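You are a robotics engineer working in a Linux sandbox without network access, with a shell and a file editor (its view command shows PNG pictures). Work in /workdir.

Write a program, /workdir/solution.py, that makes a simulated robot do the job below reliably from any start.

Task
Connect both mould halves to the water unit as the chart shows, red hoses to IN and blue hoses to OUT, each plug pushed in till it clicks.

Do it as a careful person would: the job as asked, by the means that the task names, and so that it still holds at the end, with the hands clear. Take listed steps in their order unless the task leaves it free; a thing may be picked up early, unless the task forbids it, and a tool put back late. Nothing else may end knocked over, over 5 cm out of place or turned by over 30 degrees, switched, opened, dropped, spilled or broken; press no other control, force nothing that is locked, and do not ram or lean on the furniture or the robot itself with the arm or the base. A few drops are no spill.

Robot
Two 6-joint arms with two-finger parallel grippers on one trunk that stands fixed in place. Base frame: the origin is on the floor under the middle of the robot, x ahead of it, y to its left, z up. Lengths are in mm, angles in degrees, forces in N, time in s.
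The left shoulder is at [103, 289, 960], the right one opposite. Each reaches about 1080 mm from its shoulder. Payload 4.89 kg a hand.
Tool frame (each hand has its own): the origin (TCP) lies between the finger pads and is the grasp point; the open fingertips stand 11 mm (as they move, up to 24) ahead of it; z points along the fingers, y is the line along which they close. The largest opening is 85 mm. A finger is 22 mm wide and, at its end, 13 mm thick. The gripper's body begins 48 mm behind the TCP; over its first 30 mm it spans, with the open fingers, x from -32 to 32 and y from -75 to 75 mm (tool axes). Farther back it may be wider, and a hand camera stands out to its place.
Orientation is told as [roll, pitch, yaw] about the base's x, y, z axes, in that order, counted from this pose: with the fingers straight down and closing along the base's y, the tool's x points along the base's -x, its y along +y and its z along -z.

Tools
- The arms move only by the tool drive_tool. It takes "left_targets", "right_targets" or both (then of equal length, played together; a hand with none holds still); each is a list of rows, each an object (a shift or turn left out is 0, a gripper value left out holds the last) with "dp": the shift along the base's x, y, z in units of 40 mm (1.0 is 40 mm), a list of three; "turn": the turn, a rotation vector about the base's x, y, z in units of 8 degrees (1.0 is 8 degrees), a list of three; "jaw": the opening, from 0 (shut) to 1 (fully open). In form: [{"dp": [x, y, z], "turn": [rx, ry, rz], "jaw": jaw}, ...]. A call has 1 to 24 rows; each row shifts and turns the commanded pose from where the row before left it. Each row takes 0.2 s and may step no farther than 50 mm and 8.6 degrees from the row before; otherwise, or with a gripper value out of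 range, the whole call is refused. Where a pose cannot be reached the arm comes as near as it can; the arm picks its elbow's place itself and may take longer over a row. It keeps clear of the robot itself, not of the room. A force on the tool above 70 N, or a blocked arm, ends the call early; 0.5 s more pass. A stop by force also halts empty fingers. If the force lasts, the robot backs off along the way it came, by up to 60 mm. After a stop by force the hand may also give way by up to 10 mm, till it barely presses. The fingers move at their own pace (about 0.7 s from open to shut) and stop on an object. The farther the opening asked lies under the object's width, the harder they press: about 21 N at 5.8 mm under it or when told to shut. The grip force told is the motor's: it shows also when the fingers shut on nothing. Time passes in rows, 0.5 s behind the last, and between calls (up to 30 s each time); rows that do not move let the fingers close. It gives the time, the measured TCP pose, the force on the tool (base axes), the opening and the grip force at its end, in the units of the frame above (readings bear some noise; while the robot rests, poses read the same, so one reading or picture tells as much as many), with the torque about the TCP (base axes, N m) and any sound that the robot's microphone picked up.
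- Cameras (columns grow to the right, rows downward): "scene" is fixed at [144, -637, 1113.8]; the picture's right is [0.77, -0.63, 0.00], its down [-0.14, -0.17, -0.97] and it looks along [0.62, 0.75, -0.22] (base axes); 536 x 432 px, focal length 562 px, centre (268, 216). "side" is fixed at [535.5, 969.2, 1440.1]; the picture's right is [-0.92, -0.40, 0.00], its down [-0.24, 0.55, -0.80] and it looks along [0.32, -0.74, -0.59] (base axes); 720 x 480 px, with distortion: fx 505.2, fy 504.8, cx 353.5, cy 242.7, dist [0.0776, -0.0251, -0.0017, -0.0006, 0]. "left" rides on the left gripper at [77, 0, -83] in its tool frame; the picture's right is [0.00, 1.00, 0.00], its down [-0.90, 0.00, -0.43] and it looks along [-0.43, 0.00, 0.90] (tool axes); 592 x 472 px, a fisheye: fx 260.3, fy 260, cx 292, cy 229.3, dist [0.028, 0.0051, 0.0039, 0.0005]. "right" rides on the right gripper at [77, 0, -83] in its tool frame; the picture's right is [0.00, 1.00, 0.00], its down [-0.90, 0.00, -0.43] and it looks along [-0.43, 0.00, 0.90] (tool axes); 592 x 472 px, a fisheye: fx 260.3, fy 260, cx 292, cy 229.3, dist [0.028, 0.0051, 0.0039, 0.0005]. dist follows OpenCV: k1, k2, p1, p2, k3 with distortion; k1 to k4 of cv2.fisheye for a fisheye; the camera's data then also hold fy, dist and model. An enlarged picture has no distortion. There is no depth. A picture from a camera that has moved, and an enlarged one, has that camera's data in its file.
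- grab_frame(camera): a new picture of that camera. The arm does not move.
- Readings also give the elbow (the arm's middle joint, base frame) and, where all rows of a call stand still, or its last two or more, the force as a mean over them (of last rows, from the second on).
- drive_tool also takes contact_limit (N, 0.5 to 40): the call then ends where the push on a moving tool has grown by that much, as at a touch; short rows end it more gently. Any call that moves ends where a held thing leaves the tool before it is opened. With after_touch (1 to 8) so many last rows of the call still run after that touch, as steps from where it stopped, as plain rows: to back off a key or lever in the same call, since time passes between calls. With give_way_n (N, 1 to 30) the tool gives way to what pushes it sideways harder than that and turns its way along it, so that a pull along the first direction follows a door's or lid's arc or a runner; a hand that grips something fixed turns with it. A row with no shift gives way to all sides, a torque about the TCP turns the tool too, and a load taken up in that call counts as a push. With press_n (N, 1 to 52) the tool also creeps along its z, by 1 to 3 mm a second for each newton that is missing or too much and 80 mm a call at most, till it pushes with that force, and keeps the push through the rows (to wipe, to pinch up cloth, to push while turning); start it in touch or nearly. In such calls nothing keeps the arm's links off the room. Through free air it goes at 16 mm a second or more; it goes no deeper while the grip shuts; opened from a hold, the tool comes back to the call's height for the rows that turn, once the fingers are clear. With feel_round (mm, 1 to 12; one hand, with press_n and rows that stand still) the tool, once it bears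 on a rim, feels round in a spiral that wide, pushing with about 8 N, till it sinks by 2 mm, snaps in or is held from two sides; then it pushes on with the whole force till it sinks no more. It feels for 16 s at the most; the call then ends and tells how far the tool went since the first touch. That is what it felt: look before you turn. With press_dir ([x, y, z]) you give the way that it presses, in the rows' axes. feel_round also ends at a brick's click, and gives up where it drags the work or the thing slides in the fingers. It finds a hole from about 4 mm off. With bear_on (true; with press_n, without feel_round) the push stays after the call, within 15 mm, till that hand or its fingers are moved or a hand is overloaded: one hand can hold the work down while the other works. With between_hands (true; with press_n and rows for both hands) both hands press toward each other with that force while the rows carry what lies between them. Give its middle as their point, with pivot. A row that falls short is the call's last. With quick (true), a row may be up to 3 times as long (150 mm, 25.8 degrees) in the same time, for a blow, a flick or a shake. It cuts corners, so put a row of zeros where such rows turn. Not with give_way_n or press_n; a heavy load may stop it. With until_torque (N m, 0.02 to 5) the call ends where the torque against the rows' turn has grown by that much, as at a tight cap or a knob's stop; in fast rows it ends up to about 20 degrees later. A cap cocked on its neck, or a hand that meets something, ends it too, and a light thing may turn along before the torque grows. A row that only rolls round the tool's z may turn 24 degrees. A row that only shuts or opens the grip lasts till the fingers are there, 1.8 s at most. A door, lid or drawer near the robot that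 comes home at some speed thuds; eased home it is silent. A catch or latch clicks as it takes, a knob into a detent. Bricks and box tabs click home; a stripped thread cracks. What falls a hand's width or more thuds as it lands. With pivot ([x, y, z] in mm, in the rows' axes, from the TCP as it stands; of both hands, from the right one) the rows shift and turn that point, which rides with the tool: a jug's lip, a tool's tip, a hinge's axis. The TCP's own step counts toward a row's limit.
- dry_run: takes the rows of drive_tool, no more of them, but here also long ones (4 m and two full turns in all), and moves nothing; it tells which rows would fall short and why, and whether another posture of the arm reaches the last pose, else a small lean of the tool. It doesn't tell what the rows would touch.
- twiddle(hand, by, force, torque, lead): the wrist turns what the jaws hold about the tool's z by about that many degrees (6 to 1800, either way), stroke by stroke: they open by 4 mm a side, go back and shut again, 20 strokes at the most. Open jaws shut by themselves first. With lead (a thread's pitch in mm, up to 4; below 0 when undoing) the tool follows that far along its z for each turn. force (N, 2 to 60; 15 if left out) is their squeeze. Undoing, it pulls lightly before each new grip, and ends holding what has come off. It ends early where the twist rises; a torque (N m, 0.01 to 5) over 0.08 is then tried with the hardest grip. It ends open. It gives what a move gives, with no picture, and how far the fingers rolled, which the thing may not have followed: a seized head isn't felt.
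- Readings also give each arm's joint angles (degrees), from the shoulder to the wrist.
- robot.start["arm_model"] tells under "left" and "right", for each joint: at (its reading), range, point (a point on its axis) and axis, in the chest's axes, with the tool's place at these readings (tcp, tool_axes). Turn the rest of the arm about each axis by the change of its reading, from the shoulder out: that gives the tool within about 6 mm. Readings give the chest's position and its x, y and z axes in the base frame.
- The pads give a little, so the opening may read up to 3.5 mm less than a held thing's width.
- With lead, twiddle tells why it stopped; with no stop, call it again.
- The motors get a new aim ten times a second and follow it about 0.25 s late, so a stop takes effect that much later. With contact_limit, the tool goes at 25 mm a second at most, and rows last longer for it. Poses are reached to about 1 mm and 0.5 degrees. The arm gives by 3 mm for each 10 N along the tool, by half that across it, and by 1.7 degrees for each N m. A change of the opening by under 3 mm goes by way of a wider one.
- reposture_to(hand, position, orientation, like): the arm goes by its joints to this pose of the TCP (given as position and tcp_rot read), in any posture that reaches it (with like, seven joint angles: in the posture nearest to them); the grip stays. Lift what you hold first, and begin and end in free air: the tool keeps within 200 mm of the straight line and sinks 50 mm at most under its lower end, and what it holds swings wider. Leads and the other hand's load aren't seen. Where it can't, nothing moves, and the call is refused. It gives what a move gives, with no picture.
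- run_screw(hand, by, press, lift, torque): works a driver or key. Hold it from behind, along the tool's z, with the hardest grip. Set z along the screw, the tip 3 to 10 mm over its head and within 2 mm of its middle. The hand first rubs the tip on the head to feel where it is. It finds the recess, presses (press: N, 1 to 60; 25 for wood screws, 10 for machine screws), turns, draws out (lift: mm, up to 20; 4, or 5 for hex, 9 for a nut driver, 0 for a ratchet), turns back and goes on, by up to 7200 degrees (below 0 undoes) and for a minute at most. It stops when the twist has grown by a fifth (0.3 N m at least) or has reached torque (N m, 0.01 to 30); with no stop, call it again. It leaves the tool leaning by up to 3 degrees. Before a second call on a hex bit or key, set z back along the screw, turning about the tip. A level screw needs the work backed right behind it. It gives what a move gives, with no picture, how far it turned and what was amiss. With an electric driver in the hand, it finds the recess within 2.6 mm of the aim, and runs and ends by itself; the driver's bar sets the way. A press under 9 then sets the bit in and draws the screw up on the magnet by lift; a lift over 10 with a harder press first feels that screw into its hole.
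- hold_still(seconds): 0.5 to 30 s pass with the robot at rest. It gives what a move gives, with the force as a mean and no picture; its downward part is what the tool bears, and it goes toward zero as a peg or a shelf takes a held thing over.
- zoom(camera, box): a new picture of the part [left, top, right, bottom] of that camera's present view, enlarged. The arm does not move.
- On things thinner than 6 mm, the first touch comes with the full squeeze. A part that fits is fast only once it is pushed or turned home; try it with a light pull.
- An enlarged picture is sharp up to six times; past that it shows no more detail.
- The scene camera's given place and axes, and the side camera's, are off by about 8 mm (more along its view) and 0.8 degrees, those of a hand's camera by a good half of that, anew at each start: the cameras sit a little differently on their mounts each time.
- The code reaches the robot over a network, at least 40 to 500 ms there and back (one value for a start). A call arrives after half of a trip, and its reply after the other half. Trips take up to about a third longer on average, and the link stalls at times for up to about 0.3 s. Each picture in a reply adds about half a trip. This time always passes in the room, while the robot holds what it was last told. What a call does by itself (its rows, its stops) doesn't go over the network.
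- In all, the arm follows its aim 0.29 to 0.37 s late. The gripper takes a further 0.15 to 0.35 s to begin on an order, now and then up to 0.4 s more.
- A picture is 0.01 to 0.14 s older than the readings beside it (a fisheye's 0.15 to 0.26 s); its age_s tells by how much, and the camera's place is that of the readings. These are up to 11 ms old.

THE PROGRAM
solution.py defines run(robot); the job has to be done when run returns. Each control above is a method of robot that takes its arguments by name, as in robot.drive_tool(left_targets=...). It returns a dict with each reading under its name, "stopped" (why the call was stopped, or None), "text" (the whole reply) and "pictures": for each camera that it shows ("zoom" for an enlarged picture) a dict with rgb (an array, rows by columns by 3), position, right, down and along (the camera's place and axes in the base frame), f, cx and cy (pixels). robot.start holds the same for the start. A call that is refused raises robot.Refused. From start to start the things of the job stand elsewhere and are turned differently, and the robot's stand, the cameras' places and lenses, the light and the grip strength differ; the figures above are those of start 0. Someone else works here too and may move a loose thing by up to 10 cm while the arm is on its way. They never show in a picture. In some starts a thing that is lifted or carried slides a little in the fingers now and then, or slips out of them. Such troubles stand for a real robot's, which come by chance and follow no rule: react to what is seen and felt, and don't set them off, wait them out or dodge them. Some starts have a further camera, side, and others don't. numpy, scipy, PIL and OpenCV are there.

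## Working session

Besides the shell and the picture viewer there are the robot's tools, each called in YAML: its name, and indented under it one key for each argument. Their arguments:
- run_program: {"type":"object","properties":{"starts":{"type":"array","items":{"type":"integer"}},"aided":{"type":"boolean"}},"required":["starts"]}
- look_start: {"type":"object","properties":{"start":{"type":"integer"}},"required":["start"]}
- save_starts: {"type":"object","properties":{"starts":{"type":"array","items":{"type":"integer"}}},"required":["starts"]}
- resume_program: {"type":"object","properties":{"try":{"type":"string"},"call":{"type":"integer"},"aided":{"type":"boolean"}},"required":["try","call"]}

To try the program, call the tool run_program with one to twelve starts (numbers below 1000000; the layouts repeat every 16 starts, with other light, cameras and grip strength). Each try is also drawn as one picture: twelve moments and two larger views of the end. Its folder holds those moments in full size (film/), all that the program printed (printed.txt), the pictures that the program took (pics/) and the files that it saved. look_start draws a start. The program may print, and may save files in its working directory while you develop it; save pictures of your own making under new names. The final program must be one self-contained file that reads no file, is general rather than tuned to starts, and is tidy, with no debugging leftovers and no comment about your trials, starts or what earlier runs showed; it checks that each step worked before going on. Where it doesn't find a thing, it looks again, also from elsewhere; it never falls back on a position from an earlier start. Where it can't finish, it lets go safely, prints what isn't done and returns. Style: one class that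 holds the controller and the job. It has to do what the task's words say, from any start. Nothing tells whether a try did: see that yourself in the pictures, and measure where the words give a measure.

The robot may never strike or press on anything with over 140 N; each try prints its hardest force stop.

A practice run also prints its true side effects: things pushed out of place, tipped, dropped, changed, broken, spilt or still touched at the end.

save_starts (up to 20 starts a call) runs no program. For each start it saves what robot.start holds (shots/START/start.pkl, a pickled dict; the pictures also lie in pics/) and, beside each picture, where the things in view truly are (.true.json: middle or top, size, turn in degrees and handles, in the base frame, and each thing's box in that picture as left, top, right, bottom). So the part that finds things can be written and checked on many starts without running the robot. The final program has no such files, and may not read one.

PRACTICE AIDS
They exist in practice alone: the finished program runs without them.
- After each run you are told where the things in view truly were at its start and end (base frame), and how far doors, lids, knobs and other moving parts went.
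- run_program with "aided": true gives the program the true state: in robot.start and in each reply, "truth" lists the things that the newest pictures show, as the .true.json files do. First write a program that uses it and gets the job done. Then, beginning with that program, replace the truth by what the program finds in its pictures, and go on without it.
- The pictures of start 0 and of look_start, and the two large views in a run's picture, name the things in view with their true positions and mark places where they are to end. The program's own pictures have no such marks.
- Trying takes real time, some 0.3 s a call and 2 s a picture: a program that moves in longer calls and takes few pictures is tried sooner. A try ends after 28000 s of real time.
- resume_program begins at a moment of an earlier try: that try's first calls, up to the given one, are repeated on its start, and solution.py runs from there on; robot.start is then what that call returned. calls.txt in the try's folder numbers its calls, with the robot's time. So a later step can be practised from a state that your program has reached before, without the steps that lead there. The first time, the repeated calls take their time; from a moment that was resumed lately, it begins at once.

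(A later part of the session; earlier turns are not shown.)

View /workdir/pics/t.png

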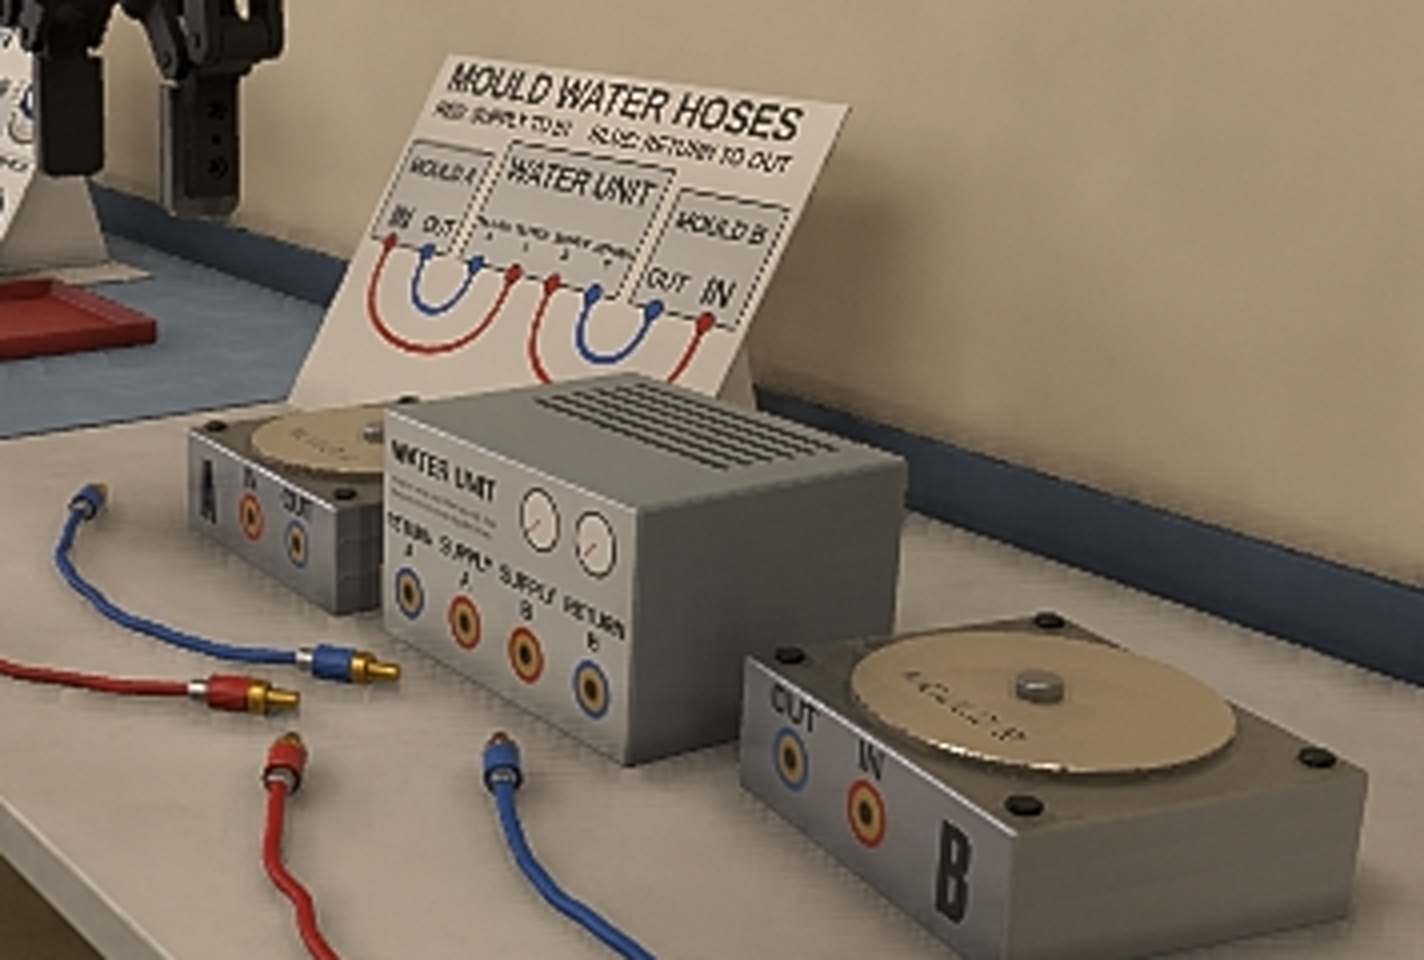

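```bash
mkdir -p /workdir/dev; cd /workdir; cat > dev/base.py <<'EOF'
import time, pickle, os
import numpy as np, cv2
from scipy.spatial.transform import Rotation as Rot
R0 = np.diag([-1., 1., -1.])
def rpy(r): return Rot.from_euler('xyz', r, degrees=True).as_matrix() @ R0
def ori(yaw, tilt, roll=0): return rpy([roll, -tilt, yaw])
class B:
    def __init__(s, robot):
        s.r = robot; s.last = robot.start; s.n = 0
    def pose(s, h): return np.array(s.last[h+'_position'], float), rpy(s.last[h+'_tcp_rot'])
    def note(s, res, tag=''):
        if 'left_position' in res: s.last = res
        return res
    def show(s, h, tag=''):
        r = s.last
        print(tag, 't', r['t'], r[h+'_position'], r[h+'_tcp_rot'], 'F', r[h+'_wrist_force'], 'T', r[h+'_ft_torque'], 'w', r[h+'_grip_width'], r[h+'_grasp_force'], 'stop', r['stopped'], list(r.get('pictures', {})), {k: v for k, v in r.items() if 'sound' in k})
    def move(s, h, p=None, R=None, jaw=None, step=40, deg=8, extra=0, **kw):
        p0, Ra = s.pose(h)
        d = np.zeros(3) if p is None else np.array(p, float)-p0
        rv = np.zeros(3) if R is None else Rot.from_matrix(R@Ra.T).as_rotvec(degrees=True)
        n = int(max(1, np.ceil(np.linalg.norm(d)/step), np.ceil(np.linalg.norm(rv)/deg)))
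        row = {'dp': list(d/n/40), 'turn': list(rv/n/8)}
        if jaw is not None: row['jaw'] = jaw
        rows = [row]*n + [{'dp': [0, 0, 0]}]*extra
        while rows:
            res = s.note(s.r.drive_tool(**{h+'_targets': rows[:24]}, **kw)); rows = rows[24:]
            if res['stopped']: break
        return res
    def save(s, name, pic):
        pickle.dump({'pic': dict(pic), 'read': {k: v for k, v in s.last.items() if k != 'pictures'}}, open(name+'.pkl', 'wb'))
EOF
cat dev/base.py > solution.py; cat >> solution.py <<'EOF'
def run(robot):
    b = B(robot)
    print(os.getcwd(), type(robot.start), list(robot.start))
    print(robot.start.get('arm_model'))
    print([m for m in dir(robot) if not m.startswith('_')])
    t0=time.time()
    r = b.move('left', [700, 260, 900], ori(0, 25), jaw=1.0); b.show('left'); print(time.time()-t0, type(r['pictures']))
    print(r['text'])
    print(r.get('truth'))
    t0=time.time(); r = robot.grab_frame(camera='left'); print(time.time()-t0, list(r), r['text'])
    b.save('a', r['pictures']['left'])
    r = b.move('left', [740, 260, 840], ori(0, 25), jaw=1.0); b.show('left')
    r = robot.grab_frame(camera='left'); b.save('b', r['pictures']['left'])
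    print(r.get('truth'))
    t0=time.time(); r = robot.zoom(camera='left', box=[200, 150, 400, 310]); print(time.time()-t0, list(r), r['text'], {k: (v if k != 'rgb' else v.shape) for k, v in r['pictures']['zoom'].items()})
    b.save('c', r['pictures']['zoom'])
    r = robot.zoom(camera='left', box=[100, 100, 500, 400]);print({k: (v if k != 'rgb' else v.shape) for k, v in r['pictures']['zoom'].items()})
    b.save('d', r['pictures']['zoom'])
    r = robot.zoom(camera='left', box=[250, 200, 330, 280]);print({k: (v if k != 'rgb' else v.shape) for k, v in r['pictures']['zoom'].items()})
    b.save('e', r['pictures']['zoom'])
    r = robot.zoom(camera='scene', box=[230, 115, 400, 260]);print({k: (v if k != 'rgb' else v.shape) for k, v in r['pictures']['zoom'].items()})
    r = b.move('left', jaw=18/85, extra=4); b.show('left')
    r = robot.zoom(camera='scene', box=[50, 100, 300, 300])
EOF
```

```text
(no output)
```

run_program:
  starts: [0]
  aided: true

```text
start 0: the program ran to its end; ended at 8 s after 10 calls; force stops 0; side effects: none; picture: runs/002_start0/film.png
truly, at the start (base frame, mm): red hose middle [629.0, 321.0, 745.0]; red hose plug middle [699.0, 127.0, 749.0], turned -138.0 degrees; red hose plug middle [673.0, 522.0, 749.0], turned -34.0 degrees; blue hose middle [771.0, 367.0, 745.0]; blue hose plug middle [811.0, 194.0, 749.0], turned -145.0 degrees; blue hose plug middle [831.0, 535.0, 749.0], turned -41.0 degrees; red hose middle [724.0, -90.0, 745.0]; red hose plug middle [781.0, 108.0, 749.0], turned -38.0 degrees; red hose plug middle [780.0, -288.0, 749.0], turned -142.0 degrees; blue hose middle [781.0, -81.0, 745.0]; blue hose plug middle [818.0, 94.0, 749.0], turned -34.0 degrees; blue hose plug middle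 [844.0, -247.0, 749.0], turned -138.0 degrees
truly, at the end (base frame, mm): red hose middle [629.0, 321.0, 745.0]; red hose plug middle [699.0, 127.0, 749.0], turned -138.0 degrees; red hose plug middle [673.0, 522.0, 749.0], turned -34.0 degrees; blue hose middle [771.0, 367.0, 745.0]; blue hose plug middle [811.0, 194.0, 749.0], turned -145.0 degrees; blue hose plug middle [831.0, 535.0, 749.0], turned -41.0 degrees; red hose middle [724.0, -90.0, 745.0]; red hose plug middle [781.0, 108.0, 749.0], turned -38.0 degrees; red hose plug middle [780.0, -288.0, 749.0], turned -142.0 degrees; blue hose middle [781.0, -81.0, 745.0]; blue hose plug middle [818.0, 94.0, 749.0], turned -34.0 degrees; blue hose plug middle [844.0, -247.0, 749.0], turned -138.0 degrees; mould half middle [930.0, 377.0, 780.0], turned -92.0 degrees; water unit middle [948.0, 140.0, 805.0], turned -90.0 degrees; mould half middle [968.0, -90.0, 780.0], turned -92.0 degrees; hose chart middle [1157.0, 423.0, 873.0], turned -90.0 degrees
 90, 'foot_top_z': [740.0, 758.0]}, {'name': 'red hose plug', 'centre': [780.0, -288.0, 749.0], 'size': [18.0, 18.0, 56.0], 'yaw': -142.0, 'tilt': 90, 'foot_top_z': [740.0, 758.0]}, {'name': 'blue hose', 'centre': [781.0, -81.0, 745.0], 'corners': [[826.0, -227.0, 749.0], [826.0, -227.0, 749.0], [803.0, 71.0, 749.0], [803.0, 71.0, 749.0]], 'top_z': 749.0}, {'name': 'blue hose plug', 'centre': [818.0, 94.0, 749.0], 'size': [18.0, 18.0, 56.0], 'yaw': -34.0, 'tilt': 90, 'foot_top_z': [740.0, 758.0]}, {'name': 'blue hose plug', 'centre': [844.0, -247.0, 749.0], 'size': [18.0, 18.0, 56.0], 'yaw': -138.0, 'tilt': 90, 'foot_top_z': [740.0, 758.0]}, {'name': 'mould half', 'centre': [930.0, 377.0, 780.0], 'size': [200.0, 170.0, 80.0], 'yaw': -92.0, 'tilt': 0, 'foot_top_z':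 [740.0, 820.0]}, {'name': 'water unit', 'centre': [948.0, 140.0, 805.0], 'size': [220.0, 170.0, 130.0], 'yaw': -90.0, 'tilt': 0, 'foot_top_z': [740.0, 870.0]}, {'name': 'mould half', 'centre': [968.0, -90.0, 780.0], 'size': [200.0, 170.0, 80.0], 'yaw': -92.0, 'tilt': 0, 'foot_top_z': [740.0, 820.0]}, {'name': 'hose chart', 'centre': [1157.0, 423.0, 873.0], 'size': [420.0, 193.0, 265.0], 'yaw': -90.0, 'tilt': 0, 'foot_top_z': [740.0, 1005.0]}]
3.0378897190093994 ['stopped', 'text', '2.74 times; it has an f, cx and cy of its own', 'truth', 'pictures'] 2.74 times; it has an f, cx and cy of its own {'position': array([636.2, 260.7, 881.8]), 'right': array([-0.0045,  1.    ,  0.002 ]), 'down': array([0.6321, 0.0013, 0.7749]), 'along': array([ 0.7749,  0.0049, -0.6321]), 'f': 712.0, 'cx': 269.7, 'cy': 293.6, 'age_s': 0.172, 'rgb': (592, 592, 3)}
{'position': array([636.1, 260.7, 881.8]), 'right': array([-0.0046,  1.    ,  0.002 ]), 'down': array([0.632 , 0.0013, 0.775 ]), 'along': array([ 0.775 ,  0.0049, -0.632 ]), 'f': 262.8, 'cx': 277.7, 'cy': 256.8, 'age_s': 0.195, 'rgb': (592, 592, 3)}
{'position': array([636.1, 260.7, 881.9]), 'right': array([-0.0046,  1.    ,  0.002 ]), 'down': array([0.632 , 0.0013, 0.775 ]), 'along': array([ 0.775 ,  0.0049, -0.632 ]), 'f': 1888.1, 'cx': 310.8, 'cy': 215.8, 'age_s': 0.184, 'rgb': (592, 592, 3)}
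{'position': array([ 144. , -637. , 1113.8]), 'right': array([ 0.7742, -0.6329,  0.    ]), 'down': array([-0.1412, -0.1727, -0.9748]), 'along': array([ 0.617 ,  0.7547, -0.2231]), 'f': 1674.3, 'cx': 128.0, 'cy': 300.9, 'age_s': 0.114, 'rgb': (432, 536, 3)}
 t 8.0 [739.3, 260.1, 840.0] [0.2, -25.3, 0.2] F [0.1, 0.6, -0.7] T [0.02, 0.02, -0.02] w 17.5 0.0 stop None [] {}
```

```bash
cd /workdir; ls -R runs/002_start0 | head -60; cut -c1-1500 runs/002_start0/printed.txt | head -50; cat runs/002_start0/calls.txt | cut -c1-200
```

```text
runs/002_start0:
a.pkl
b.pkl
c.pkl
calls.txt
d.pkl
e.pkl
film
film.png
pics
printed.txt
solution.py

runs/002_start0/film:
00_0s.png
01_0s.png
02_0s.png
03_5s.png
04_5s.png
05_5s.png
06_5s.png
07_5s.png
08_5s.png
09_8s.png
10_8s.png
11_8s.png

runs/002_start0/pics:
000_left.json
000_left.png
000_right.json
000_right.png
000_scene.json
000_scene.png
000_side.json
000_side.png
002_left.json
002_left.png
004_left.json
004_left.png
005_zoom.json
005_zoom.png
006_zoom.json
006_zoom.png
007_zoom.json
007_zoom.png
009_zoom.json
009_zoom.png
011_zoom.json
011_zoom.png
/workdir/runs/002_start0 <class 'dict'> ['stopped', 'text', 't', 'left_position', 'left_tcp_rot', 'left_wrist_force', 'left_ft_torque', 'left_grip_width', 'left_grasp_force', 'left_joint angles', 'left_elbow', 'right_position', 'right_tcp_rot', 'right_wrist_force', 'right_ft_torque', 'right_grip_width', 'right_grasp_force', 'right_joint angles', 'right_elbow', 'chest position', 'chest axes', 'truth', 'pictures', 'arm_model']
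{'left': {'at': [-18.22, 3.18, 0.0, 100.21, 103.39, 90.0, -18.25], 'range': [[-170.0, 170.0], [-95.0, 112.0], [0.0, 0.0], [2.0, 164.0], [-66.0, 273.0], [-170.0, 170.0], [-175.0, 175.0]], 'point': [[60.0, 420.0, 0.0], [103.2, 288.9, 0.0], [103.2, 288.9, 0.0], [84.6, 420.7, 424.3], [446.8, 540.0, 333.5], [486.5, 419.4, 333.5], [581.5, 450.6, 233.5]], 'axis': [[0.0, 0.0, -1.0], [-0.3127, 0.9498, 0.0], [0.0, 0.0, 0.0], [-0.3127, 0.9498, 0.0], [0.3127, -0.9498, 0.0], [0.9498, 0.3127, 0.0], [0.0, 0.0, 1.0]], 'slides': [False, False, False, False, False, False, False], 'tcp': [581.5, 450.6, 91.5], 'tool_axes': [[-1.0, 0.0004, 0.0], [0.0004, 1.0, 0.0], [0.0, 0.0, -1.0]]}, 'right': {'at': [17.5, 8.16, 0.0, 79.67, 87.83, 90.0, 17.52], 'range': [[-170.0, 170.0], [-95.0, 112.0], [0.0, 0.0], [2.0, 164.0], [-66.0, 273.0], [-170.0, 170.0], [-175.0, 175.0]], 'point': [[60.0, -420.0, 0.0], [18.5, -288.4, 0.0], [18.5, -288.4, 0.0], [115.4, -395.2, 420.7], [489.0, -277.4, 435.5], [450.8, -156.3, 435.5], [546.2, -126.2, 335.5]], 'axis': [[0.0, 0.0, 1.0], [-0.3007, 0.9537, 0.0], [0.0, 0.0, 0.0], [-0.3007, 0.9537, 0.0], [0.3007, -0.9537, 0.0], [-0.9537, -0.3007, -0.0001], [0.0, 0.0, -1.0]], 'slides': [False, False, False, False, False, False, False], 'tcp': [546.2, -126.2, 193.5], 'tool_axes': [[-1.0, 0.0004, 0.0], [0.0004, 1.0, 0.0], [0.0, 0.0, -1.0]]}}
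['Refused', 'start']
 t 2.5 [698.5, 259.7, 896.9] [-0.1, -24.8, -0.1] F [-0.6, 0.2, 0.2] T [0.01, -0.03, 0.01] w 85.1 0.0 stop None [] {}
3.82222056388855 <class 'dict'>
t: 2.5
left_position: [698.5, 259.7, 896.9]
left_tcp_rot: [-0.1, -24.8, -0.1]
left_wrist_force: [-0.6, 0.2, 0.2]
left_ft_torque: [0.01, -0.03, 0.01]
left_grip_width: 85.1
left_grasp_force: 0.0
left_joint angles: [2.8, 23.9, 0.0, 110.3, 159.0, 91.0, 2.4]
left_elbow: [228.0, 404.8, 1349.9]
right_position: [546.8, -125.4, 1154.3]
right_tcp_rot: [0.0, 0.0, 0.0]
right_wrist_force: [-0.4, 0.8, 0.0]
right_ft_torque: [-0.02, -0.01, -0.01]
right_grip_width: 85.1
right_grasp_force: 0.0
right_joint angles: [17.5, 8.1, 0.0, 79.7, 87.8, 90.0, 17.5]
right_elbow: [115.0, -393.8, 1381.3]
left joints allow a turn about the tool's z of: [170.0, -170.0]
chest position: [-0.6, 0.0, 959.7]
chest axes: [[1.0, -0.0001, -0.0001], [0.0001, 1.0, 0.0001], [0.0001, -0.0001, 1.0]]
[{'name': 'red hose', 'centre': [629.0, 321.0, 745.0], 'corners': [[681.0, 147.0, 749.0], [681.0, 147.0, 749.0], [658.0, 500.0, 749.0], [658.0, 500.0, 749.0]], 'top_z': 749.0}, {'name': 'red hose plug', 'centre': [699.0, 127.0, 749.0], 'size': [18.0, 18.0, 56.0], 'yaw': -138.0, 'tilt': 90, 'foot_top_z': [740.0, 758.0]}, {'name': 'red hose plug', 'centre': [673.0, 522.0, 749.0], 'size': [18.0, 18.0, 56.0], 'yaw': -34.0, 'tilt': 90, 'foot_top_z': [740.0, 758.0]}, {'name': 'blue hose', 'centre': [771.0, 367.0, 745.0], 'corners': [[796.0, 216.0, 749.0], [813.0, 515.0, 749.0], [813.0, 515.0, 749.0], [796.0, 216.0, 749.0]], 'top_z': 749.0}, {'name': 'blue hose plug', 'centre': [811.0, 194.0, 749.0], 'size': [18.0, 18.0, 56.0], 'yaw': -145.0, 'tilt': 90, 'foot_top_z': [740.0, 758.0]}, {'name': 'blue hose plug', 'centre': [831.0, 535.0, 749.0], 'size': [18.0, 18.0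, 56.0], 'yaw': -41.0, 'tilt': 90, 'foot_top_z': [740.0, 758.0]}, {'name': 'red hose', 'centre': [724.0, -90.0, 745.0], 'corners': [[764.0, -267.0, 749.0], [764.0, -267.0, 749.0], [765.0, 87.0, 749.0], [765.0, 87.0, 749.0]], 'top_z': 749.0}, {'name': 'red hose plug', 'centre': [781.0, 108.0, 749.0], 'size': [18.0, 18.0, 56.0], 'yaw': -38.0, 'tilt': 90, 'foot_top_z': [740.0, 758.0]}, {'name': 'red hose plug', 'centre': [780.0, -288.0, 749.0], 'size': [18.0, 18.0, 56.0], 'yaw': -142.0, 'tilt': 90, 'foot_top_z': [740.0, 758.0]}, {'name': 'blue hose', 'centre': [781.0, -81.0, 745.0], 'corners': [[826.0, -227.0, 749.0], [826.0, -
2.5107903480529785 ['stopped', 'text', 'taken', 'truth', 'pictures'] taken
 t 4.0 [739.4, 260.0, 840.0] [0.2, -25.3, 0.2] F [0.9, 0.2, -1.3] T [0.03, 0.04, 0.01] w 85.1 0.1 stop None [] {}
[{'name': 'red hose', 'centre': [629.0, 321.0, 745.0], 'corners': [[681.0, 147.0, 749.0], [681.0, 147.0, 749.0], [658.0, 500.0, 749.0], [658.0, 500.0, 749.0]], 'top_z': 749.0}, {'name': 'red hose plug', 'centre': [699.0, 127.0, 749.0], 'size': [18.0, 18.0, 56.0], 'yaw': -138.0, 'tilt': 90, 'foot_top_z': [740.0, 758.0]}, {'name': 'red hose plug', 'centre': [673.0, 522.0, 749.0], 'size': [18.0, 18.0, 56.0], 'yaw': -34.0, 'tilt': 90, 'foot_top_z': [740.0, 758.0]}, {'name': 'blue hose', 'centre': [771.0, 367.0, 745.0], 'corners': [[796.0, 216.0, 749.0], [813.0, 515.0, 749.0], [813.0, 515.0, 749.0], [796.0, 216.0, 749.0]], 'top_z': 749.0}, {'name': 'blue hose plug', 'centre': [811.0, 194.0, 749.0], 'size': [18.0, 18.0, 56.0], 'yaw': -145.0, 'tilt': 90, 'foot_top_z': [740.0, 758.0]}, {'name': 'blue hose plug', 'centre': [831.0, 535.0, 749.0], 'size': [18.0, 18.0, 56.0], 'yaw': -41.0, 'tilt': 90, 'foot_top_z': [740.0, 758.0]}, {'name': 'red hose', 'centre': [724.0, -90.0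, 745.0], 'corners': [[764.0, -267.0, 749.0], [764.0, -267.0, 749.0], [765.0, 87.0, 749.0], [765.0, 87.0, 749.0]], 'top_z': 749.0}, {'name': 'red hose plug', 'centre': [781.0, 108.0, 749.0], 'size': [18.0, 18.0, 56.0], 'yaw': -38.0, 'tilt': 90, 'foot_top_z': [740.0, 758.0]}, {'name': 'red hose plug', 'centre': [780.0, -288.0, 749.0], 'size': [18.0, 18.0, 56.0], 'yaw': -142.0, 'tilt': 90, 'foot_top_z': [740.0, 758.0]}, {'name': 'blue hose', 'centre': [781.0, -81.0, 745.0], 'corners': [[826.0, -227.0, 749.0], [826.0, -
3.0378897190093994 ['stopped', 'text', '2.74 times; it has an f, cx and cy of its own', 'truth', 'pictures'] 2.74 times; it has an f, cx and cy of its own {'position': array([636.2, 260.7, 881.8]), 'right': array([-0.0045,  1.    ,  0.002 ]), 'down': array([0.6321, 0.0013, 0.7749]), 'along': array([ 0.7749,  0.0049, -0.6321]), 'f': 712.0, 'cx': 269.7, 'cy': 293.6, 'age_s': 0.172, 'rgb': (592, 592, 3)}
{'position': array([636.1, 260.7, 881.8]), 'right': array([-0.0046,  1.    ,  0.002 ]), 'down': array([0.632 , 0.0013, 0.775 ]), 'along': array([ 0.775 ,  0.0049, -0.632 ]), 'f': 262.8, 'cx': 277.7, 'cy': 256.8, 'age_s': 0.195, 'rgb': (592, 592, 3)}
{'position': array([636.1, 260.7, 881.9]), 'right': array([-0.0046,  1.    ,  0.002 ]), 'down': array([0.632 , 0.0013, 0.775 ]), 'along': array([ 0.775 ,  0.0049, -0.632 ]), 'f': 1888.1, 'cx': 310.8, 'cy': 215.8, 'age_s': 0.184, 'rgb': (592, 592, 3)}
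{'position': array([ 144. , -637. , 1113.8]), 'right': array([ 0.7742, -0.6329,  0.    ]), 'down': array([-0.1412, -0.1727, -0.9748]), 'along': array([ 0.617 ,  0.7547, -0.2231]), 'f': 1674.3, 'cx': 128.0, 'cy': 300.9, 'age_s': 0.114, 'rgb': (432, 536, 3)}
 t 8.0 [739.3, 260.1, 840.0] [0.2, -25.3, 0.2] F [0.1, 0.6, -0.7] T [0.02, 0.02, -0.02] w 17.5 0.0 stop None [] {}
1 2.5 s drive_tool
2 2.6 s grab_frame
3 4.0 s drive_tool
4 4.1 s grab_frame
5 4.4 s zoom
6 4.7 s zoom
7 5.0 s zoom
8 5.3 s zoom
9 8.0 s drive_tool
10 8.2 s zoom
```

```bash
cd /workdir; python3 -c "
import cv2, numpy as np
d='runs/002_start0/pics/'
def g(n):
    a=cv2.imread(d+n+'.png'); o=np.zeros((592,592,3),np.uint8); o[:a.shape[0],:a.shape[1]]=a; return o
cv2.imwrite('pics/t.png',np.vstack([np.hstack([g('002_left'),g('004_left'),g('005_zoom')]),np.hstack([g('006_zoom'),g('009_zoom'),g('011_zoom')])]))
"
```

```text
(no output)
```

View /workdir/pics/t.png

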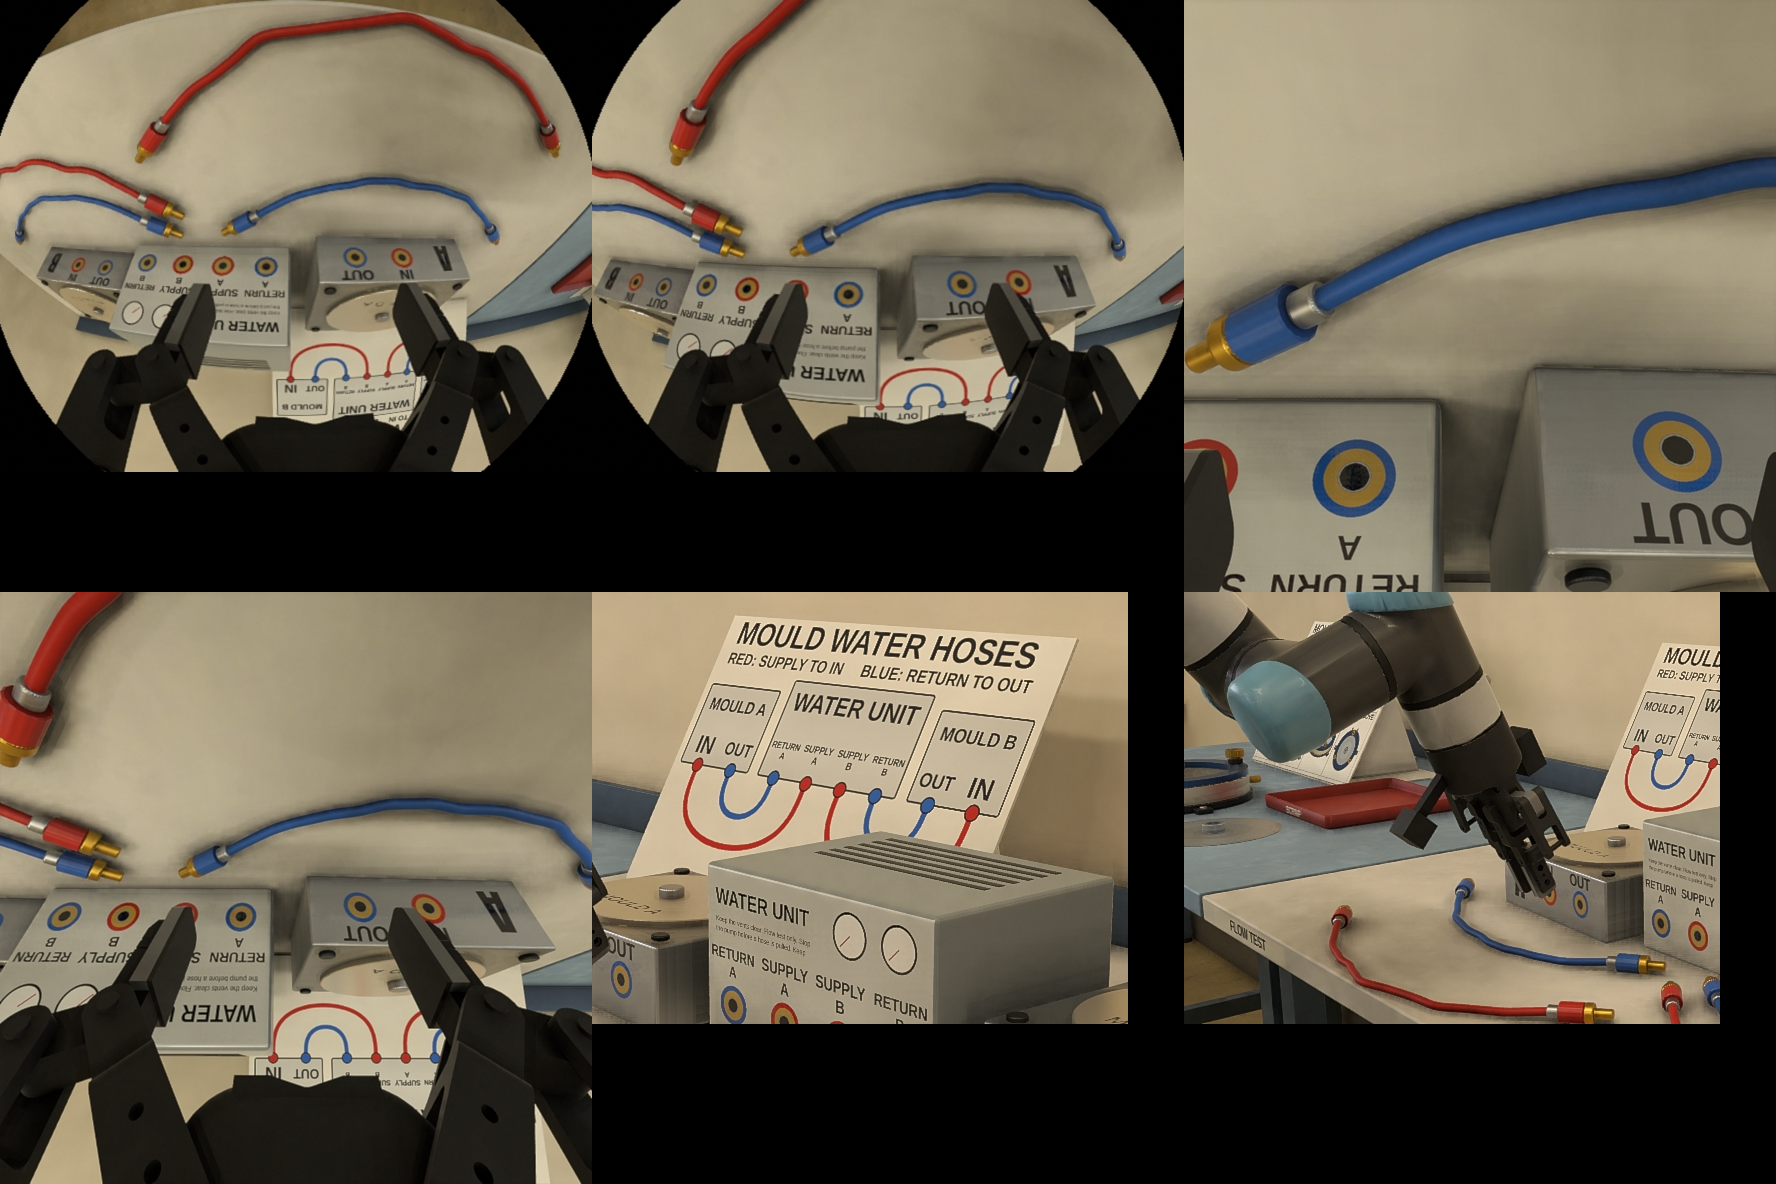

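```bash
cd /workdir; cat > dev/cam.py <<'EOF'
import numpy as np, cv2, pickle
def rays(pic, uv):
    uv=np.asarray(uv,float).reshape(-1,2)
    x=(uv[:,0]-pic['cx'])/pic['f']; y=(uv[:,1]-pic['cy'])/pic.get('fy',pic['f'])
    if pic.get('model')=='fisheye':
        k=pic['dist']; rd=np.hypot(x,y); t=rd.copy()
        for _ in range(8):
            t2=t*t; t=rd/(1+t2*(k[0]+t2*(k[1]+t2*(k[2]+t2*k[3]))))
        s=np.sin(t)/np.maximum(rd,1e-9); d=np.stack([x*s,y*s,np.cos(t)],1)
    else:
        d=np.stack([x,y,np.ones_like(x)],1); d/=np.linalg.norm(d,axis=1)[:,None]
    return d@np.array([pic['right'],pic['down'],pic['along']])
def proj(pic,P):
    c=(np.asarray(P,float)-pic['position'])@np.array([pic['right'],pic['down'],pic['along']]).T
    if pic.get('model')=='fisheye':
        k=pic['dist']; r=np.hypot(c[...,0],c[...,1]); t=np.arctan2(r,c[...,2]); t2=t*t
        s=t*(1+t2*(k[0]+t2*(k[1]+t2*(k[2]+t2*k[3]))))/np.maximum(r,1e-9)
    else: s=1/c[...,2]
    return np.stack([pic['cx']+pic['f']*c[...,0]*s,pic['cy']+pic.get('fy',pic['f'])*c[...,1]*s],-1)
def plane(pic,o,u,v,nu,nv,res):
    a,b=np.meshgrid(np.arange(nu)*res,np.arange(nv)*res)
    P=np.array(o)+a[...,None]*np.array(u)+b[...,None]*np.array(v)
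    uv=proj(pic,P).astype(np.float32)
    return cv2.remap(pic['rgb'],uv[...,0],uv[...,1],cv2.INTER_CUBIC)
def load(n): return pickle.load(open(n,'rb'))
EOF
cd dev; python3 -c "
from cam import *
ims=[]
for n in 'ab':
    p=load(f'../runs/002_start0/{n}.pkl')['pic']
    ims.append(plane(p,[863,270,880],[0,-1,0],[0,0,-1],1040,600,0.25))
p=load(f'../runs/002_start0/c.pkl')['pic']
ims.append(plane(p,[863,270,880],[0,-1,0],[0,0,-1],1040,600,0.25))
a=np.radians(-2); n=np.array([np.cos(a),np.sin(a),0]); t=np.array([-np.sin(a),np.cos(a),0])
p=load(f'../runs/002_start0/a.pkl')['pic']
ims.append(plane(p,np.array([930,377,880])-85*n+130*t,-t,[0,0,-1],1040,600,0.25))
for im in ims:
    for x in range(0,1040,40): im[:,x][::4]=(0,255,0)
    for y in range(0,600,40): im[y,:][::4]=(0,255,0)
m=np.vstack([np.hstack(ims[:2]),np.hstack(ims[2:])])
cv2.imwrite('../pics/t.png',m[:,:,::-1])
"
```

```text
(no output)
```

View /workdir/pics/t.png

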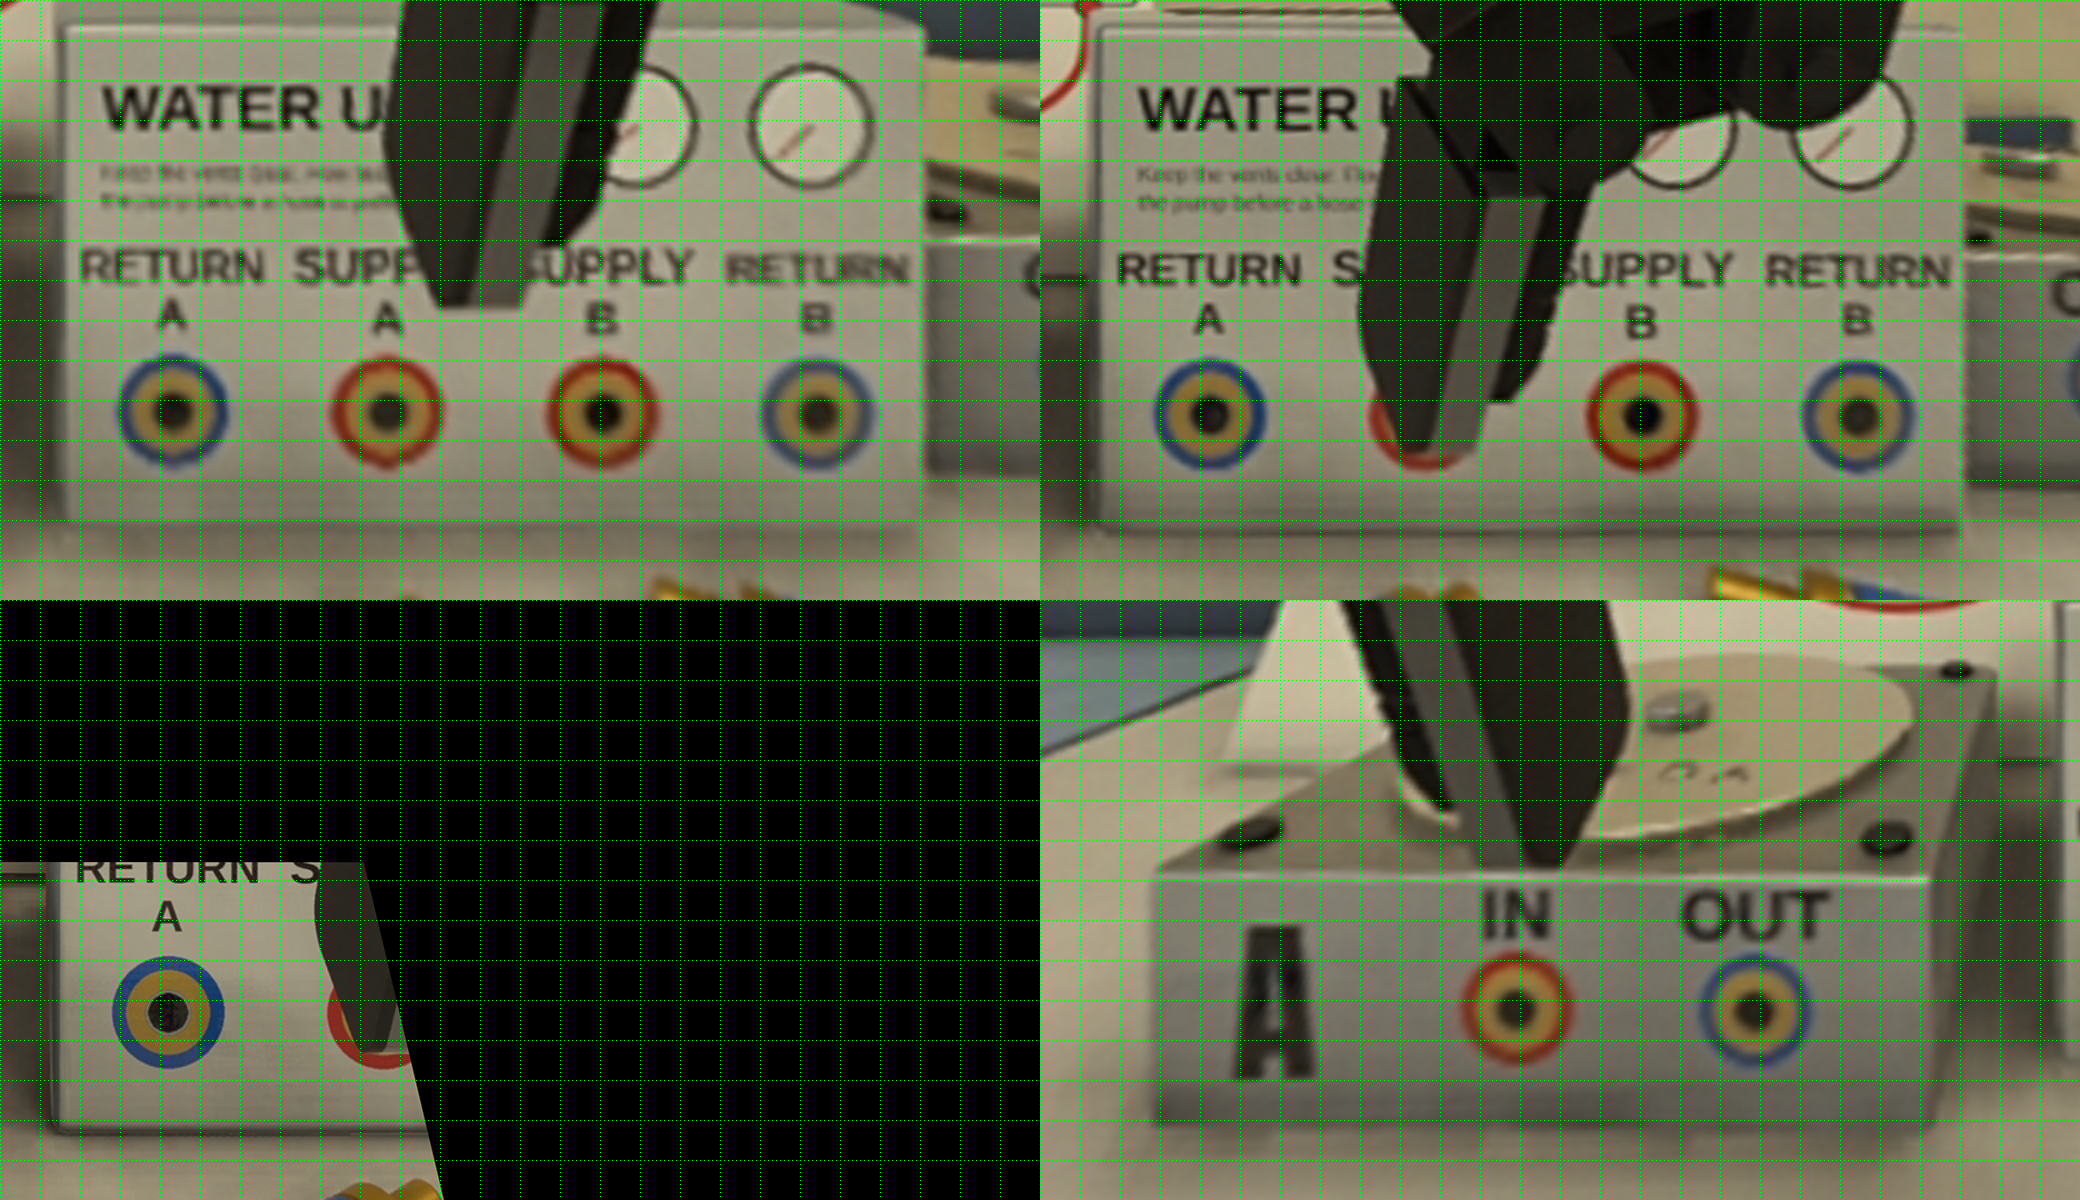

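```bash
cd /workdir; cat dev/base.py > solution.py; cat >> solution.py <<'EOF'
TILT=25
def U(a): return np.array([np.cos(np.radians(a)), np.sin(np.radians(a)), 0])
Z=np.array([0,0,1.])
def plugs(r): return [(t['name'][0], t['centre'], t['yaw']+90, t['tilt']) for t in r['truth'] if 'plug' in t['name']]
def near(r, c, p):
    return min([q for q in plugs(r) if q[0]==c], key=lambda q: np.linalg.norm(np.array(q[1])-p))
def run(robot):
    b = B(robot); h='left'
    def pic(name, box=None):
        r = robot.grab_frame(camera=h) if box is None else robot.zoom(camera=h, box=box)
        b.save(name, list(r['pictures'].values())[0]); return r
    b.move(h, [720, 300, 860], ori(0, TILT), jaw=18/85)
    b.move(h, [720, 300, 780], ori(0, TILT)); b.show(h)
    b.move(h, [720, 300, 750], step=2, contact_limit=3); b.show(h, 'touch18')
    b.move(h, [720, 300, 780], jaw=36/85, extra=3)
    b.move(h, [720, 300, 750], step=2, contact_limit=3); b.show(h, 'touch36')
    b.move(h, [720, 300, 820])
    def do(q, sock, yaw, tag):
        c, a = np.array(q[1], float), q[2]
        g = c - 10*U(a) + 18.6*Z
        b.move(h, g+50*Z, ori(a, TILT), jaw=36/85); b.show(h)
        pic(tag+'hover', [212, 150, 372, 310])
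        b.move(h, g, ori(a, TILT), step=10, contact_limit=8); b.show(h, 'down')
        pic(tag+'down')
        b.move(h, jaw=0); b.show(h, 'shut')
        r = b.move(h, g+25*Z, step=10); b.show(h, 'lift'); print(plugs(r))
        pre = np.array(sock)+18.6*Z-(38+15)*U(yaw)
        r = b.move(h, pre, ori(yaw, TILT), step=15, deg=5); b.show(h, 'pre')
        r = b.move(h, pre, ori(yaw, TILT)); b.show(h, 'pre')
        r = pic(tag+'pre'); print(plugs(r)); pic(tag+'prez', [222, 220, 362, 360])
        robot.grab_frame(camera='side')
        for i in range(20):
            r = b.note(robot.drive_tool(left_targets=[{'dp': list(U(yaw)*2/40)}])); b.show(h, 'push'); print('   ', near(r, q[0], sock), [l for l in r['text'].split('\n') if not l.startswith(('left', 'right', 'chest', 't:'))])
            if np.array(r[h+'_wrist_force'])@U(yaw) < -25 or np.array(r[h+'_wrist_force'])@U(yaw) > 25: break
        pic(tag+'in', [222, 220, 362, 360])
        for i in range(5):
            r = b.note(robot.drive_tool(left_targets=[{'dp': list(-U(yaw)*2/40)}])); b.show(h, 'pull')
        r = b.move(h, jaw=36/85); print(plugs(r))
        p, R = b.pose(h)
        r = b.move(h, p+70*Z-40*U(yaw)); r = robot.grab_frame(camera='side'); print(plugs(r))
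        return r
    r = do(near(robot.start, 'b', [811, 194, 749]), [863, 222.5, 770], 0, 'a')
EOF
```

```text
(no output)
```

run_program:
  starts: [0]
  aided: true

```text
start 0: the program ran to its end; ended at 54 s after 46 calls; force stops 0; side effects: none; picture: runs/003_start0/film.png
truly, at the start (base frame, mm): red hose middle [629.0, 321.0, 745.0]; red hose plug middle [699.0, 127.0, 749.0], turned -138.0 degrees; red hose plug middle [673.0, 522.0, 749.0], turned -34.0 degrees; blue hose middle [771.0, 367.0, 745.0]; blue hose plug middle [811.0, 194.0, 749.0], turned -145.0 degrees; blue hose plug middle [831.0, 535.0, 749.0], turned -41.0 degrees; red hose middle [724.0, -90.0, 745.0]; red hose plug middle [781.0, 108.0, 749.0], turned -38.0 degrees; red hose plug middle [780.0, -288.0, 749.0], turned -142.0 degrees; blue hose middle [781.0, -81.0, 745.0]; blue hose plug middle [818.0, 94.0, 749.0], turned -34.0 degrees; blue hose plug middle [844.0, -247.0, 749.0], turned -138.0 degrees
truly, at the end (base frame, mm): red hose middle [629.0, 321.0, 745.0]; red hose plug middle [699.0, 127.0, 749.0], turned -138.0 degrees; red hose plug middle [673.0, 522.0, 749.0], turned -34.0 degrees; blue hose middle [732.0, 327.0, 745.0]; blue hose plug middle [812.0, 175.0, 749.0], turned -126.0 degrees; blue hose plug middle [782.0, 488.0, 749.0], turned -47.0 degrees; red hose middle [724.0, -90.0, 745.0]; red hose plug middle [781.0, 108.0, 749.0], turned -38.0 degrees; red hose plug middle [780.0, -288.0, 749.0], turned -142.0 degrees; blue hose middle [781.0, -81.0, 745.0]; blue hose plug middle [818.0, 94.0, 749.0], turned -34.0 degrees; blue hose plug middle [844.0, -247.0, 749.0], turned -138.0 degrees; water unit middle [948.0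, 140.0, 805.0], turned -90.0 degrees; mould half middle [930.0, 377.0, 780.0], turned -92.0 degrees; mould half middle [968.0, -90.0, 780.0], turned -92.0 degrees; hose chart middle [1157.0, 423.0, 873.0], turned -90.0 degrees
b', [835.0, 221.0, 767.0], -1.0, 94) []
push t 39.6 [832.9, 221.7, 787.4] [-0.1, -24.0, 0.2] F [-15.9, 0.2, 2.4] T [0.01, 0.27, -0.04] w 17.1 20.5 stop None [] {}
    ('b', [835.0, 221.0, 766.0], 0.0, 94) []
push t 40.6 [833.1, 221.7, 787.4] [-0.2, -23.8, 0.1] F [-19.6, -1.3, 0.7] T [0.01, 0.36, -0.04] w 17.1 21.3 stop None [] {}
    ('b', [835.0, 221.0, 766.0], 0.0, 93) []
push t 41.6 [835.5, 221.1, 787.0] [-0.2, -23.8, 0.1] F [-18.1, -2.3, 0.2] T [-0.05, 0.38, -0.02] w 16.8 21.0 stop None [] {}
    ('b', [835.0, 221.0, 765.0], 1.0, 94) []
push t 42.6 [837.4, 220.6, 787.0] [-0.2, -23.6, 0.1] F [-19.8, -2.9, 0.5] T [-0.07, 0.38, -0.05] w 16.8 20.6 stop None [] {}
    ('b', [835.0, 221.0, 765.0], 1.0, 95) []
push t 43.7 [840.1, 221.4, 785.5] [-0.1, -23.6, 0.2] F [-18.4, -1.2, -1.6] T [-0.03, 0.44, -0.07] w 16.8 20.8 stop None [] {}
    ('b', [835.0, 221.0, 763.0], 3.0, 99) []
push t 44.7 [842.0, 221.0, 786.3] [-0.2, -23.7, 0.2] F [-15.8, -1.9, -1.2] T [-0.03, 0.35, -0.02] w 16.8 21.0 stop None [] {}
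    ('b', [835.0, 222.0, 764.0], 2.0, 98) []
push t 45.7 [842.4, 220.9, 786.4] [-0.1, -23.6, 0.1] F [-21.3, 0.5, -0.4] T [-0.07, 0.44, -0.08] w 16.8 21.1 stop None [] {}
    ('b', [835.0, 222.0, 764.0], 2.0, 98) []
pull t 46.9 [842.3, 221.0, 786.3] [-0.3, -23.8, 0.1] F [-17.2, -2.6, 0.1] T [0.01, 0.36, -0.04] w 16.8 21.1 stop None [] {}
pull t 48.0 [842.2, 221.1, 786.2] [-0.3, -24.1, 0.0] F [-10.9, -1.8, -2.1] T [-0.03, 0.24, -0.05] w 16.8 20.7 stop None [] {}
pull t 49.0 [842.1, 221.3, 786.4] [-0.2, -24.4, 0.2] F [-6.9, -1.7, -2.1] T [-0.03, 0.16, -0.02] w 16.8 20.8 stop None [] {}
pull t 50.0 [841.7, 222.5, 787.0] [-0.1, -24.9, 0.2] F [0.3, -0.2, -0.3] T [0.0, 0.0, 0.01] w 16.8 20.9 stop None [] {}
pull t 51.0 [841.7, 221.0, 788.8] [-0.1, -24.8, 0.2] F [-0.7, -0.2, -0.3] T [-0.02, 0.0, -0.01] w 16.8 20.7 stop None [] {}
[('r', [699.0, 127.0, 749.0], -48.0, 90), ('r', [673.0, 522.0, 749.0], 56.0, 90), ('b', [812.0, 175.0, 749.0], -36.0, 90), ('b', [782.0, 488.0, 749.0], 43.0, 90), ('r', [781.0, 108.0, 749.0], 52.0, 90), ('r', [780.0, -288.0, 749.0], -52.0, 90), ('b', [818.0, 94.0, 749.0], 56.0, 90), ('b', [844.0, -247.0, 749.0], -48.0, 90)]
[('r', [699.0, 127.0, 749.0], -48.0, 90), ('r', [673.0, 522.0, 749.0], 56.0, 90), ('b', [812.0, 175.0, 749.0], -36.0, 90), ('b', [782.0, 488.0, 749.0], 43.0, 90), ('r', [781.0, 108.0, 749.0], 52.0, 90), ('r', [780.0, -288.0, 749.0], -52.0, 90), ('b', [818.0, 94.0, 749.0], 56.0, 90), ('b', [844.0, -247.0, 749.0], -48.0, 90)]
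```

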